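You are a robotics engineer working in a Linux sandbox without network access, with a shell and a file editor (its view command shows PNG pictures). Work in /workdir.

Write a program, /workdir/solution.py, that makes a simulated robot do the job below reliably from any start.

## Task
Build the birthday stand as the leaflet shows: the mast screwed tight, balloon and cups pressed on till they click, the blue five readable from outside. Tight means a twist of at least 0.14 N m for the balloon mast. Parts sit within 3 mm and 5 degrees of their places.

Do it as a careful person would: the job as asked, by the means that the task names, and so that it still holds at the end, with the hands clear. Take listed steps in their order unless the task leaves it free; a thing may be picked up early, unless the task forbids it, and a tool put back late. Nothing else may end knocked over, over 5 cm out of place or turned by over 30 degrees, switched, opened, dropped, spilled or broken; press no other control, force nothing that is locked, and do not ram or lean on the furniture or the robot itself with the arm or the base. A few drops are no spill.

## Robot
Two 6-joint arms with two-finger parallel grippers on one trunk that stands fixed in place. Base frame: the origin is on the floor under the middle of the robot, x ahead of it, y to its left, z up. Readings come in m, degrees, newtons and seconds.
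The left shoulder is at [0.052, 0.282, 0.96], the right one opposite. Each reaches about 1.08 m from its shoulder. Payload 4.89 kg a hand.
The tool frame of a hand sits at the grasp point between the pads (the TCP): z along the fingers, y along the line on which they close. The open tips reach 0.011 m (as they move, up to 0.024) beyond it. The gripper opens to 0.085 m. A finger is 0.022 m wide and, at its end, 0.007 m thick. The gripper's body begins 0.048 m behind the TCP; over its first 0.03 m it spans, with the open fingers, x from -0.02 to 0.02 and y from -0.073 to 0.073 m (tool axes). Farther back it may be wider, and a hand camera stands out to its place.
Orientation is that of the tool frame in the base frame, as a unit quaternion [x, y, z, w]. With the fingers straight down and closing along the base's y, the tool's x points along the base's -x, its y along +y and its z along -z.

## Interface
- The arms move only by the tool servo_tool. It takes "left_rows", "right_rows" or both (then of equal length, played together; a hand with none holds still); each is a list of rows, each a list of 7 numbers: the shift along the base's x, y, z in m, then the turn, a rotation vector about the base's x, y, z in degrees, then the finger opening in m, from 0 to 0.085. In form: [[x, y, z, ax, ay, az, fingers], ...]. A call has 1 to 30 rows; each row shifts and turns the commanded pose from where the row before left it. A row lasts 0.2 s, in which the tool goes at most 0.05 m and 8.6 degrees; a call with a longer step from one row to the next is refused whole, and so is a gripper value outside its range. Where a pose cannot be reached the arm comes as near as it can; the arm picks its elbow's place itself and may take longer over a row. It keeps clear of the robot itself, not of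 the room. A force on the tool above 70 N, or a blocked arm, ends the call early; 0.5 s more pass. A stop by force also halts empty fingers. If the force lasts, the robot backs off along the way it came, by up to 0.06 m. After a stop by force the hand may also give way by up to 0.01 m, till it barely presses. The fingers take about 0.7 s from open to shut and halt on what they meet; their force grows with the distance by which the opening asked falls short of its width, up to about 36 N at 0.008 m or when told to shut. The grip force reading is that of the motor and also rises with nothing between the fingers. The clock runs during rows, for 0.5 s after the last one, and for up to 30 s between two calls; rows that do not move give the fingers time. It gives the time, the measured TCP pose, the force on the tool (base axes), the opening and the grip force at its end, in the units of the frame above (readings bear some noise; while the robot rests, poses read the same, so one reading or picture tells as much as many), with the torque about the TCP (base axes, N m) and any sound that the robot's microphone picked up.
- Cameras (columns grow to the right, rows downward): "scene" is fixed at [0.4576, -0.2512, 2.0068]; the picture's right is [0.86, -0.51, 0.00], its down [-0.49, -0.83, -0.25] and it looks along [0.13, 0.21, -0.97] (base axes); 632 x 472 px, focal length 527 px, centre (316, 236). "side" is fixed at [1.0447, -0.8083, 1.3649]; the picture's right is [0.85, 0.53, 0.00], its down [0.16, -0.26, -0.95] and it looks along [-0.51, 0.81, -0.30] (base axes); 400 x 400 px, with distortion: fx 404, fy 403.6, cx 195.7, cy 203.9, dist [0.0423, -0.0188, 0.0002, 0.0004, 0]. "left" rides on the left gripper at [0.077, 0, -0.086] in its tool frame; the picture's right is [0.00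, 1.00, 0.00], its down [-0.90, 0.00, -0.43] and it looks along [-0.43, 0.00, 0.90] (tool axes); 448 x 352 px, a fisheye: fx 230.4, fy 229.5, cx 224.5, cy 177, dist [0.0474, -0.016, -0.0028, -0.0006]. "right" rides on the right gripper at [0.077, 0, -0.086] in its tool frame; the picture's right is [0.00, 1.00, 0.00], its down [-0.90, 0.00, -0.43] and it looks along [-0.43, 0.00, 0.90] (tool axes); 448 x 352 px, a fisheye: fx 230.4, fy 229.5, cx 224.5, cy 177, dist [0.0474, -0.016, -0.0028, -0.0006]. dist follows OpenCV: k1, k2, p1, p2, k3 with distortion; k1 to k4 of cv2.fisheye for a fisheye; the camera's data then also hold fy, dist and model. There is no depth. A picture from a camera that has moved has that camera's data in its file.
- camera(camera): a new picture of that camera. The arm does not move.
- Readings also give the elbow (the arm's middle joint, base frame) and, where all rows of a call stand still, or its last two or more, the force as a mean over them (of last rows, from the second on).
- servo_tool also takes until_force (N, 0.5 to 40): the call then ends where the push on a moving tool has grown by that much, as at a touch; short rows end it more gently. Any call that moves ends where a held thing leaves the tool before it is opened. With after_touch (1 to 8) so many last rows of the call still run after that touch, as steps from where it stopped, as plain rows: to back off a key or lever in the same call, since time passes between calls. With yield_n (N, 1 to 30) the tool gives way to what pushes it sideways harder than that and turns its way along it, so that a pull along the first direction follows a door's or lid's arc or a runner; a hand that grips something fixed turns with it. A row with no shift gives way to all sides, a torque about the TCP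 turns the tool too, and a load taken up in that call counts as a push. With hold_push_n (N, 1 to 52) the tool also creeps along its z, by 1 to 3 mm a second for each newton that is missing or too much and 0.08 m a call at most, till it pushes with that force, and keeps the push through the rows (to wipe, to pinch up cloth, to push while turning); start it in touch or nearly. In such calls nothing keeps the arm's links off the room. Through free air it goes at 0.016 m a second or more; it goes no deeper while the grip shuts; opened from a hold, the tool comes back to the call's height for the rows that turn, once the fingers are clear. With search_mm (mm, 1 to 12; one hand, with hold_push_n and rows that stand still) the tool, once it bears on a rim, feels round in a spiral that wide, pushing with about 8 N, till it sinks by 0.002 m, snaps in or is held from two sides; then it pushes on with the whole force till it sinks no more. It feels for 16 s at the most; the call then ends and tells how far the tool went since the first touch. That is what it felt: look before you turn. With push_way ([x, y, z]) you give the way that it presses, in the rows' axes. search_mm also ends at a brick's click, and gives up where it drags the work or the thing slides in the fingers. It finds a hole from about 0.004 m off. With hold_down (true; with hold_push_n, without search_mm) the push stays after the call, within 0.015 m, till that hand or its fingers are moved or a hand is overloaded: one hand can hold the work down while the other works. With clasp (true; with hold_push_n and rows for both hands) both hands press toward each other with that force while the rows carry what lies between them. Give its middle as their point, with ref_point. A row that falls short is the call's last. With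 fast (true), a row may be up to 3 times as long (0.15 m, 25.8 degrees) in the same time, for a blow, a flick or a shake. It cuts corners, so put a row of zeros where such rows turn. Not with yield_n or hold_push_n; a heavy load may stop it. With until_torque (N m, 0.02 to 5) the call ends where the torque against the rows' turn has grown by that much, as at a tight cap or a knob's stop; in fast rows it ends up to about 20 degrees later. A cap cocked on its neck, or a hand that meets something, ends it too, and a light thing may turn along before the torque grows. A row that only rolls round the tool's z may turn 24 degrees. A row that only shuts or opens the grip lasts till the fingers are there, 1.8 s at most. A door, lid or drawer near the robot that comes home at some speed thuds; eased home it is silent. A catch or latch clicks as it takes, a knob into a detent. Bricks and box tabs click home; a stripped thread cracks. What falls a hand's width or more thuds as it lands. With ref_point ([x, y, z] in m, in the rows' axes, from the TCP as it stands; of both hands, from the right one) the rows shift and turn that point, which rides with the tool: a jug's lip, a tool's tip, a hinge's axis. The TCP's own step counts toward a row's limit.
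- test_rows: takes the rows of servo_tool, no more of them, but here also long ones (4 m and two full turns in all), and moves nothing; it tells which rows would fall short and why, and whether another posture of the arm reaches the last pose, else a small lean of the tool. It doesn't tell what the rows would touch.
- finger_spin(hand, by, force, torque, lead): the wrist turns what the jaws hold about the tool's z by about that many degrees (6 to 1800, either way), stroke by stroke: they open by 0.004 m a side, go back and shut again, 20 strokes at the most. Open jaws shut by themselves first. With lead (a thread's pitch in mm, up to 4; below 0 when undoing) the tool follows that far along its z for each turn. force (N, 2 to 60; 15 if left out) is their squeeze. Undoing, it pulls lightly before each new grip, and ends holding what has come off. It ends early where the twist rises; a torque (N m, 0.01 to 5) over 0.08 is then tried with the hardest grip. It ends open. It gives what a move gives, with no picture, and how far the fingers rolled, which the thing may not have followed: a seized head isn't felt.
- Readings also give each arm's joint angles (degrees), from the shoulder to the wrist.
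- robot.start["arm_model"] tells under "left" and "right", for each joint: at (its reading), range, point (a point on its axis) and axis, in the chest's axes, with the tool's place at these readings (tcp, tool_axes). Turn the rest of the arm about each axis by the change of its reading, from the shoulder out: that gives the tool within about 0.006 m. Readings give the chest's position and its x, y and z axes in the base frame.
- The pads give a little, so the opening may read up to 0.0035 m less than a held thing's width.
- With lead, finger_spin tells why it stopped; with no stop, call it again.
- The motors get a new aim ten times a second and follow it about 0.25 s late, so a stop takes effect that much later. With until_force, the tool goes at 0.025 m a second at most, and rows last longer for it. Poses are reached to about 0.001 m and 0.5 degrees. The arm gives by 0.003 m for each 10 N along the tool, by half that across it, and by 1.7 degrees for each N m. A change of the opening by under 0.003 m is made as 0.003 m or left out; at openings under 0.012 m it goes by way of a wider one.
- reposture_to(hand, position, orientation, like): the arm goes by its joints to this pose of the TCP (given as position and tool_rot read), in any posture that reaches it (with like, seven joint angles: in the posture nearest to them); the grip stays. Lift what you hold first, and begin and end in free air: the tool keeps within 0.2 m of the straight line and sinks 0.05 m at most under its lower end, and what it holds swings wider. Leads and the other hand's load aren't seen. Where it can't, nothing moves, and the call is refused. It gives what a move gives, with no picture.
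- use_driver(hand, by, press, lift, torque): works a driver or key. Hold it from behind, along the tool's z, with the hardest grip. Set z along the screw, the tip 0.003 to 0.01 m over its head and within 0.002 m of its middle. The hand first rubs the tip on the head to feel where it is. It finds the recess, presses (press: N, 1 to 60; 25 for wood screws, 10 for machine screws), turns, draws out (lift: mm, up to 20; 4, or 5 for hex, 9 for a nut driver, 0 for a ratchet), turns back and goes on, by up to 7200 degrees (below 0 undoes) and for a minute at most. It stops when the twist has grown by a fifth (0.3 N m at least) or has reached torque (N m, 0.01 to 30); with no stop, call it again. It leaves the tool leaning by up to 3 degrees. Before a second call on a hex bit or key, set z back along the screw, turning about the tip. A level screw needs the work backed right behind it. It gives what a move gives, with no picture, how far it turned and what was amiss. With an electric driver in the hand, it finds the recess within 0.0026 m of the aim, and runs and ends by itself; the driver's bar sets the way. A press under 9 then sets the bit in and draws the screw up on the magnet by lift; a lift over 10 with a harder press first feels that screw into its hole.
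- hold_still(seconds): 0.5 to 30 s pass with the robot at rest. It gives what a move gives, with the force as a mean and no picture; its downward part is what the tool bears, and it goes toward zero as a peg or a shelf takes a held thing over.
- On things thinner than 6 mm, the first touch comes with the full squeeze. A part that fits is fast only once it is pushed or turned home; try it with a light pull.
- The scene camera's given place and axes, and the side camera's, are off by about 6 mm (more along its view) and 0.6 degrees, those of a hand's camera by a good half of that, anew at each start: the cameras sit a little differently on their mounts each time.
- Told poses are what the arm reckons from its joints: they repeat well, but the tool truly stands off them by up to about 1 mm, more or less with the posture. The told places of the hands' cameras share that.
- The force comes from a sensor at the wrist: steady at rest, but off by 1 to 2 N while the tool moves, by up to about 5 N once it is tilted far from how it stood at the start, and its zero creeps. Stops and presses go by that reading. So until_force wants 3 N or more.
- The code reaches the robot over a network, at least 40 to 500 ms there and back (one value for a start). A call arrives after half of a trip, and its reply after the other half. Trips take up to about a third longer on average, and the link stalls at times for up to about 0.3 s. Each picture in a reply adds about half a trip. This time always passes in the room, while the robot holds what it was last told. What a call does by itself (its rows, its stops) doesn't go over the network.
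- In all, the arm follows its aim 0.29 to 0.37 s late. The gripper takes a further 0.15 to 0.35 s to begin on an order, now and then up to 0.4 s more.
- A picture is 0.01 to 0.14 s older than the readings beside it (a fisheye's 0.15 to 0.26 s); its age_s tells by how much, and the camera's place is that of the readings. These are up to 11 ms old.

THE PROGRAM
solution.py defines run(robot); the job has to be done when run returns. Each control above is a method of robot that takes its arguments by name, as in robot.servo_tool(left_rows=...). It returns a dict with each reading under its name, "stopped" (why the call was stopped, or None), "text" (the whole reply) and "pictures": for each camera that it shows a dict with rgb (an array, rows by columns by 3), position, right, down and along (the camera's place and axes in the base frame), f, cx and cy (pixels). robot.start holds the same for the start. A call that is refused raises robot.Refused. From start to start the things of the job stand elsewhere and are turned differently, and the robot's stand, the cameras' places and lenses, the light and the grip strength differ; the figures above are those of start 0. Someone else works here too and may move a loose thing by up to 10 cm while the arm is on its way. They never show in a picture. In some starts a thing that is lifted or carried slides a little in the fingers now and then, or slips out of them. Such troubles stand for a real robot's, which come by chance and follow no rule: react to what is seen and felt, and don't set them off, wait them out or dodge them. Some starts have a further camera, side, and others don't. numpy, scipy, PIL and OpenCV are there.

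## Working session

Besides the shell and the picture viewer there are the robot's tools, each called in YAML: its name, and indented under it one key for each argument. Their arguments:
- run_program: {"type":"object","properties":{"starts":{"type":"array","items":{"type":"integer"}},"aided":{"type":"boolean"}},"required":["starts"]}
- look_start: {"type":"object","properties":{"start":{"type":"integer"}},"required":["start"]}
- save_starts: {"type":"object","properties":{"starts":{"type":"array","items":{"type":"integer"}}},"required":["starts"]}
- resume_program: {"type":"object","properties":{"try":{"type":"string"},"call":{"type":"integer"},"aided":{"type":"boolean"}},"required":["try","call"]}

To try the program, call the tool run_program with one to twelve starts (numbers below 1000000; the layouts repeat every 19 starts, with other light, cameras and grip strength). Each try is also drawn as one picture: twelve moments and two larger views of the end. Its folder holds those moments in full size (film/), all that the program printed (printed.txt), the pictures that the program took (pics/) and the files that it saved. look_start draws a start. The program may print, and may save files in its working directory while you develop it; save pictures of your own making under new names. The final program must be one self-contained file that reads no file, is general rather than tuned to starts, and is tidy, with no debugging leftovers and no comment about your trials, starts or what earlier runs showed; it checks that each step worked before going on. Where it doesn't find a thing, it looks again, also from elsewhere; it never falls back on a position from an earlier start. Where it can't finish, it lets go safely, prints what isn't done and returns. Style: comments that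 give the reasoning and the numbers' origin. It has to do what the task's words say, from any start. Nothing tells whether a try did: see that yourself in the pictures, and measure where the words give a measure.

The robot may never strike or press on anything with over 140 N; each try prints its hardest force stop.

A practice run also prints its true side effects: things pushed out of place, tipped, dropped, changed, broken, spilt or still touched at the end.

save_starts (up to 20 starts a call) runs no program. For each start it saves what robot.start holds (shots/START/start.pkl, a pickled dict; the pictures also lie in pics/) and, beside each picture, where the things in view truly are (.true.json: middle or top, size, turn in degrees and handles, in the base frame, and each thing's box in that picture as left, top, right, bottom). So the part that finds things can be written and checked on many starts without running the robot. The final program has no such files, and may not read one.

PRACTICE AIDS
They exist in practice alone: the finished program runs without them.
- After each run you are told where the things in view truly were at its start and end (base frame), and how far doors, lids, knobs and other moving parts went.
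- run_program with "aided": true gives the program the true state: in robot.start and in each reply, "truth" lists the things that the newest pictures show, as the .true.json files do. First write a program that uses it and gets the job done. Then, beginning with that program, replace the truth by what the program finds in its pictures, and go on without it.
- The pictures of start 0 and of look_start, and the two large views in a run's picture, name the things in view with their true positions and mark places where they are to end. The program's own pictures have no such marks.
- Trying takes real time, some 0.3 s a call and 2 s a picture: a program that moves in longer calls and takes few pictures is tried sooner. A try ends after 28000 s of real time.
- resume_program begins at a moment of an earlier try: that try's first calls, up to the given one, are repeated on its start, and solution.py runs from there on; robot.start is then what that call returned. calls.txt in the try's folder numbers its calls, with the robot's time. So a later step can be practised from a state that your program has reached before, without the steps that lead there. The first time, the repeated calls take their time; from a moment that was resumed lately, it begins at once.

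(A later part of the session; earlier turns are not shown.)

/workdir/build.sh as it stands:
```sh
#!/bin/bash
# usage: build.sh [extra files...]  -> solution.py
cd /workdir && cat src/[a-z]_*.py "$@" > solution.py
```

resume_program:
  try: "055_start115"
  call: 219
  aided: true

```text
start 115: the program ran to its end; ended at 503 s after 0 calls; force stops 0; side effects: bd cup1 is still touched; picture: runs/066_start115/film.png
truly, at the start (base frame, m): birthday stand middle [0.607, -0.046, 0.989], turned 141.0 degrees; birthday candle middle [0.382, 0.047, 1.021], turned -46.0 degrees; birthday candle middle [0.422, 0.086, 1.021], turned -46.0 degrees; birthday candle middle [0.462, 0.125, 1.021], turned -46.0 degrees; birthday candle middle [0.502, 0.164, 1.021], turned -46.0 degrees; birthday candle middle [0.542, 0.204, 1.021], turned -46.0 degrees; wooden five middle [0.838, -0.229, 1.004], turned 159.0 degrees; wooden heart middle [0.721, -0.222, 1.003], turned -39.0 degrees; wooden star middle [0.752, -0.183, 1.004], turned -39.0 degrees; candle cup middle [0.689, 0.132, 0.985], turned -132.0 degrees; candle cup middle [0.45, 0.223, 0.985], turned 51.0 degrees; candle cup middle [0.579, 0.278, 0.985], turned 160.0 degrees; candle cup middle [0.755, 0.076, 0.985], turned 0.0 degrees; candle cup middle [0.669, 0.196, 0.985], turned 9.0 degrees; balloon mast middle [0.842, 0.001, 0.982], turned -14.0 degrees; wooden balloon middle [0.94, -0.053, 0.989], turned 90.0 degrees
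truly, at the end (base frame, m): birthday stand middle [0.606, -0.046, 0.989], turned 141.0 degrees; birthday candle middle [0.382, 0.047, 1.021], turned -46.0 degrees; birthday candle middle [0.422, 0.086, 1.021], turned -46.0 degrees; birthday candle middle [0.462, 0.125, 1.021], turned -46.0 degrees; birthday candle middle [0.502, 0.164, 1.021], turned -46.0 degrees; birthday candle middle [0.542, 0.204, 1.021], turned -46.0 degrees; wooden five middle [0.838, -0.229, 1.004], turned 159.0 degrees; wooden heart middle [0.721, -0.222, 1.003], turned -39.0 degrees; wooden star middle [0.752, -0.183, 1.004], turned -39.0 degrees; candle cup middle [0.689, 0.132, 0.985], turned -132.0 degrees; candle cup middle [0.52, -0.014, 0.998], turned 168.0 degrees; candle cup middle [0.579, 0.278, 0.985], turned 160.0 degrees; candle cup middle [0.755, 0.076, 0.985], turned 0.0 degrees; candle cup middle [0.669, 0.196, 0.985], turned 9.0 degrees; balloon mast middle [0.606, -0.046, 1.052], turned -158.0 degrees; wooden balloon middle [0.606, -0.046, 1.123], turned 21.0 degrees
t 502.6 | sound lines: ['heard: snap'] | z 1.3243 1.0375 | F 0.1 4.0
```

resume_program:
  try: "055_start118"
  call: 252
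  aided: true

```text
start 118: the program ran to its end; ended at 545 s after 0 calls; force stops 0; side effects: bd cup1 is still touched; picture: runs/067_start118/film.png
truly, at the start (base frame, m): birthday stand middle [0.646, -0.034, 0.989], turned -44.0 degrees; birthday candle middle [0.391, 0.056, 1.021], turned -45.0 degrees; birthday candle middle [0.431, 0.095, 1.021], turned -45.0 degrees; birthday candle middle [0.47, 0.135, 1.021], turned -45.0 degrees; birthday candle middle [0.51, 0.175, 1.021], turned -45.0 degrees; birthday candle middle [0.549, 0.214, 1.021], turned -45.0 degrees; wooden five middle [0.555, -0.172, 1.004], turned -67.0 degrees; wooden heart middle [0.743, -0.187, 1.003], turned -42.0 degrees; wooden star middle [0.776, -0.15, 1.004], turned -42.0 degrees; candle cup middle [0.33, 0.096, 0.985], turned -124.0 degrees; candle cup middle [0.404, -0.041, 0.985], turned 48.0 degrees; candle cup middle [0.483, 0.23, 0.985], turned 31.0 degrees; candle cup middle [0.477, -0.088, 0.985], turned -19.0 degrees; candle cup middle [0.569, 0.314, 0.985], turned -101.0 degrees; balloon mast middle [0.781, -0.315, 0.982], turned 4.0 degrees; wooden balloon middle [0.913, -0.15, 0.989], turned -145.0 degrees
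truly, at the end (base frame, m): birthday stand middle [0.647, -0.034, 0.989], turned -44.0 degrees; birthday candle middle [0.391, 0.056, 1.021], turned -45.0 degrees; birthday candle middle [0.431, 0.095, 1.021], turned -45.0 degrees; birthday candle middle [0.47, 0.135, 1.021], turned -45.0 degrees; birthday candle middle [0.51, 0.175, 1.021], turned -45.0 degrees; birthday candle middle [0.549, 0.214, 1.021], turned -45.0 degrees; wooden five middle [0.555, -0.172, 1.004], turned -67.0 degrees; wooden heart middle [0.743, -0.187, 1.003], turned -42.0 degrees; wooden star middle [0.776, -0.15, 1.004], turned -42.0 degrees; candle cup middle [0.33, 0.096, 0.985], turned -124.0 degrees; candle cup middle [0.712, 0.032, 0.997], turned 42.0 degrees; candle cup middle [0.483, 0.23, 0.985], turned 31.0 degrees; candle cup middle [0.73, -0.074, 0.997], turned 1.0 degrees; candle cup middle [0.569, 0.314, 0.985], turned -101.0 degrees; balloon mast middle [0.647, -0.034, 1.052], turned -36.0 degrees; wooden balloon middle [0.647, -0.034, 1.123], turned 32.0 degrees
t 545.0 | sound lines: ['heard: snap'] | z 1.0372 1.3238 | F 3.6 0.3
```

```bash
cd /workdir && ./build.sh && cmp solution.py runs/055_start119/solution.py && echo restored
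```

```text
restored
```

```bash
cd /workdir && cmp solution.py runs/055_start110/solution.py && echo same && sed -n 1,40p solution.py && echo ... && grep -n -i -E "#.*\b(start [0-9]|trial|practice|earlier run|aided|truth|debug|todo)" solution.py; grep -n -E "^(import|from) " solution.py; grep -n "print(" solution.py
```

```text
same
"""Builds the birthday stand: mast, balloon, five cups, star, heart and five, five candles.

Every step is the same loop: survey the table from above, look at the part from close by, grip it
(by way of the other hand if no one grip serves for both taking and placing), measure how it sits
in the fingers and where its seat is, feel it home, and check the result.

Lengths are metres and angles degrees. A pose is a 4 x 4 matrix; most helpers take stacks of them.
"""
import collections
import contextlib
import copy
import functools
import heapq
import itertools
from dataclasses import dataclass, replace

import cv2
import numpy as np
from scipy import ndimage
from scipy.optimize import least_squares
from scipy.spatial import ConvexHull
from scipy.spatial.transform import Rotation

MM = 0.001
UP = np.array([0.0, 0.0, 1.0])


class Setback(Exception):
    """An attempt went wrong in a way that looking again and retrying may cure."""


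class NoRoute(Setback):
    """An arm was not moved, as it has no clear way to where it should go."""


# ---------------------------------------------------------------------------------------------
# Poses and solids
# ---------------------------------------------------------------------------------------------

def length(v):
...
9:import collections
10:import contextlib
11:import copy
12:import functools
13:import heapq
14:import itertools
15:from dataclasses import dataclass, replace
17:import cv2
18:import numpy as np
19:from scipy import ndimage
20:from scipy.optimize import least_squares
21:from scipy.spatial import ConvexHull
22:from scipy.spatial.transform import Rotation
2023:                print(f'Trying again: {setback}.')
2379:            print(f'Giving up: {setback}.')
2381:    print(f'Not done: {undone}.' if undone else 'The birthday stand is built.')
```

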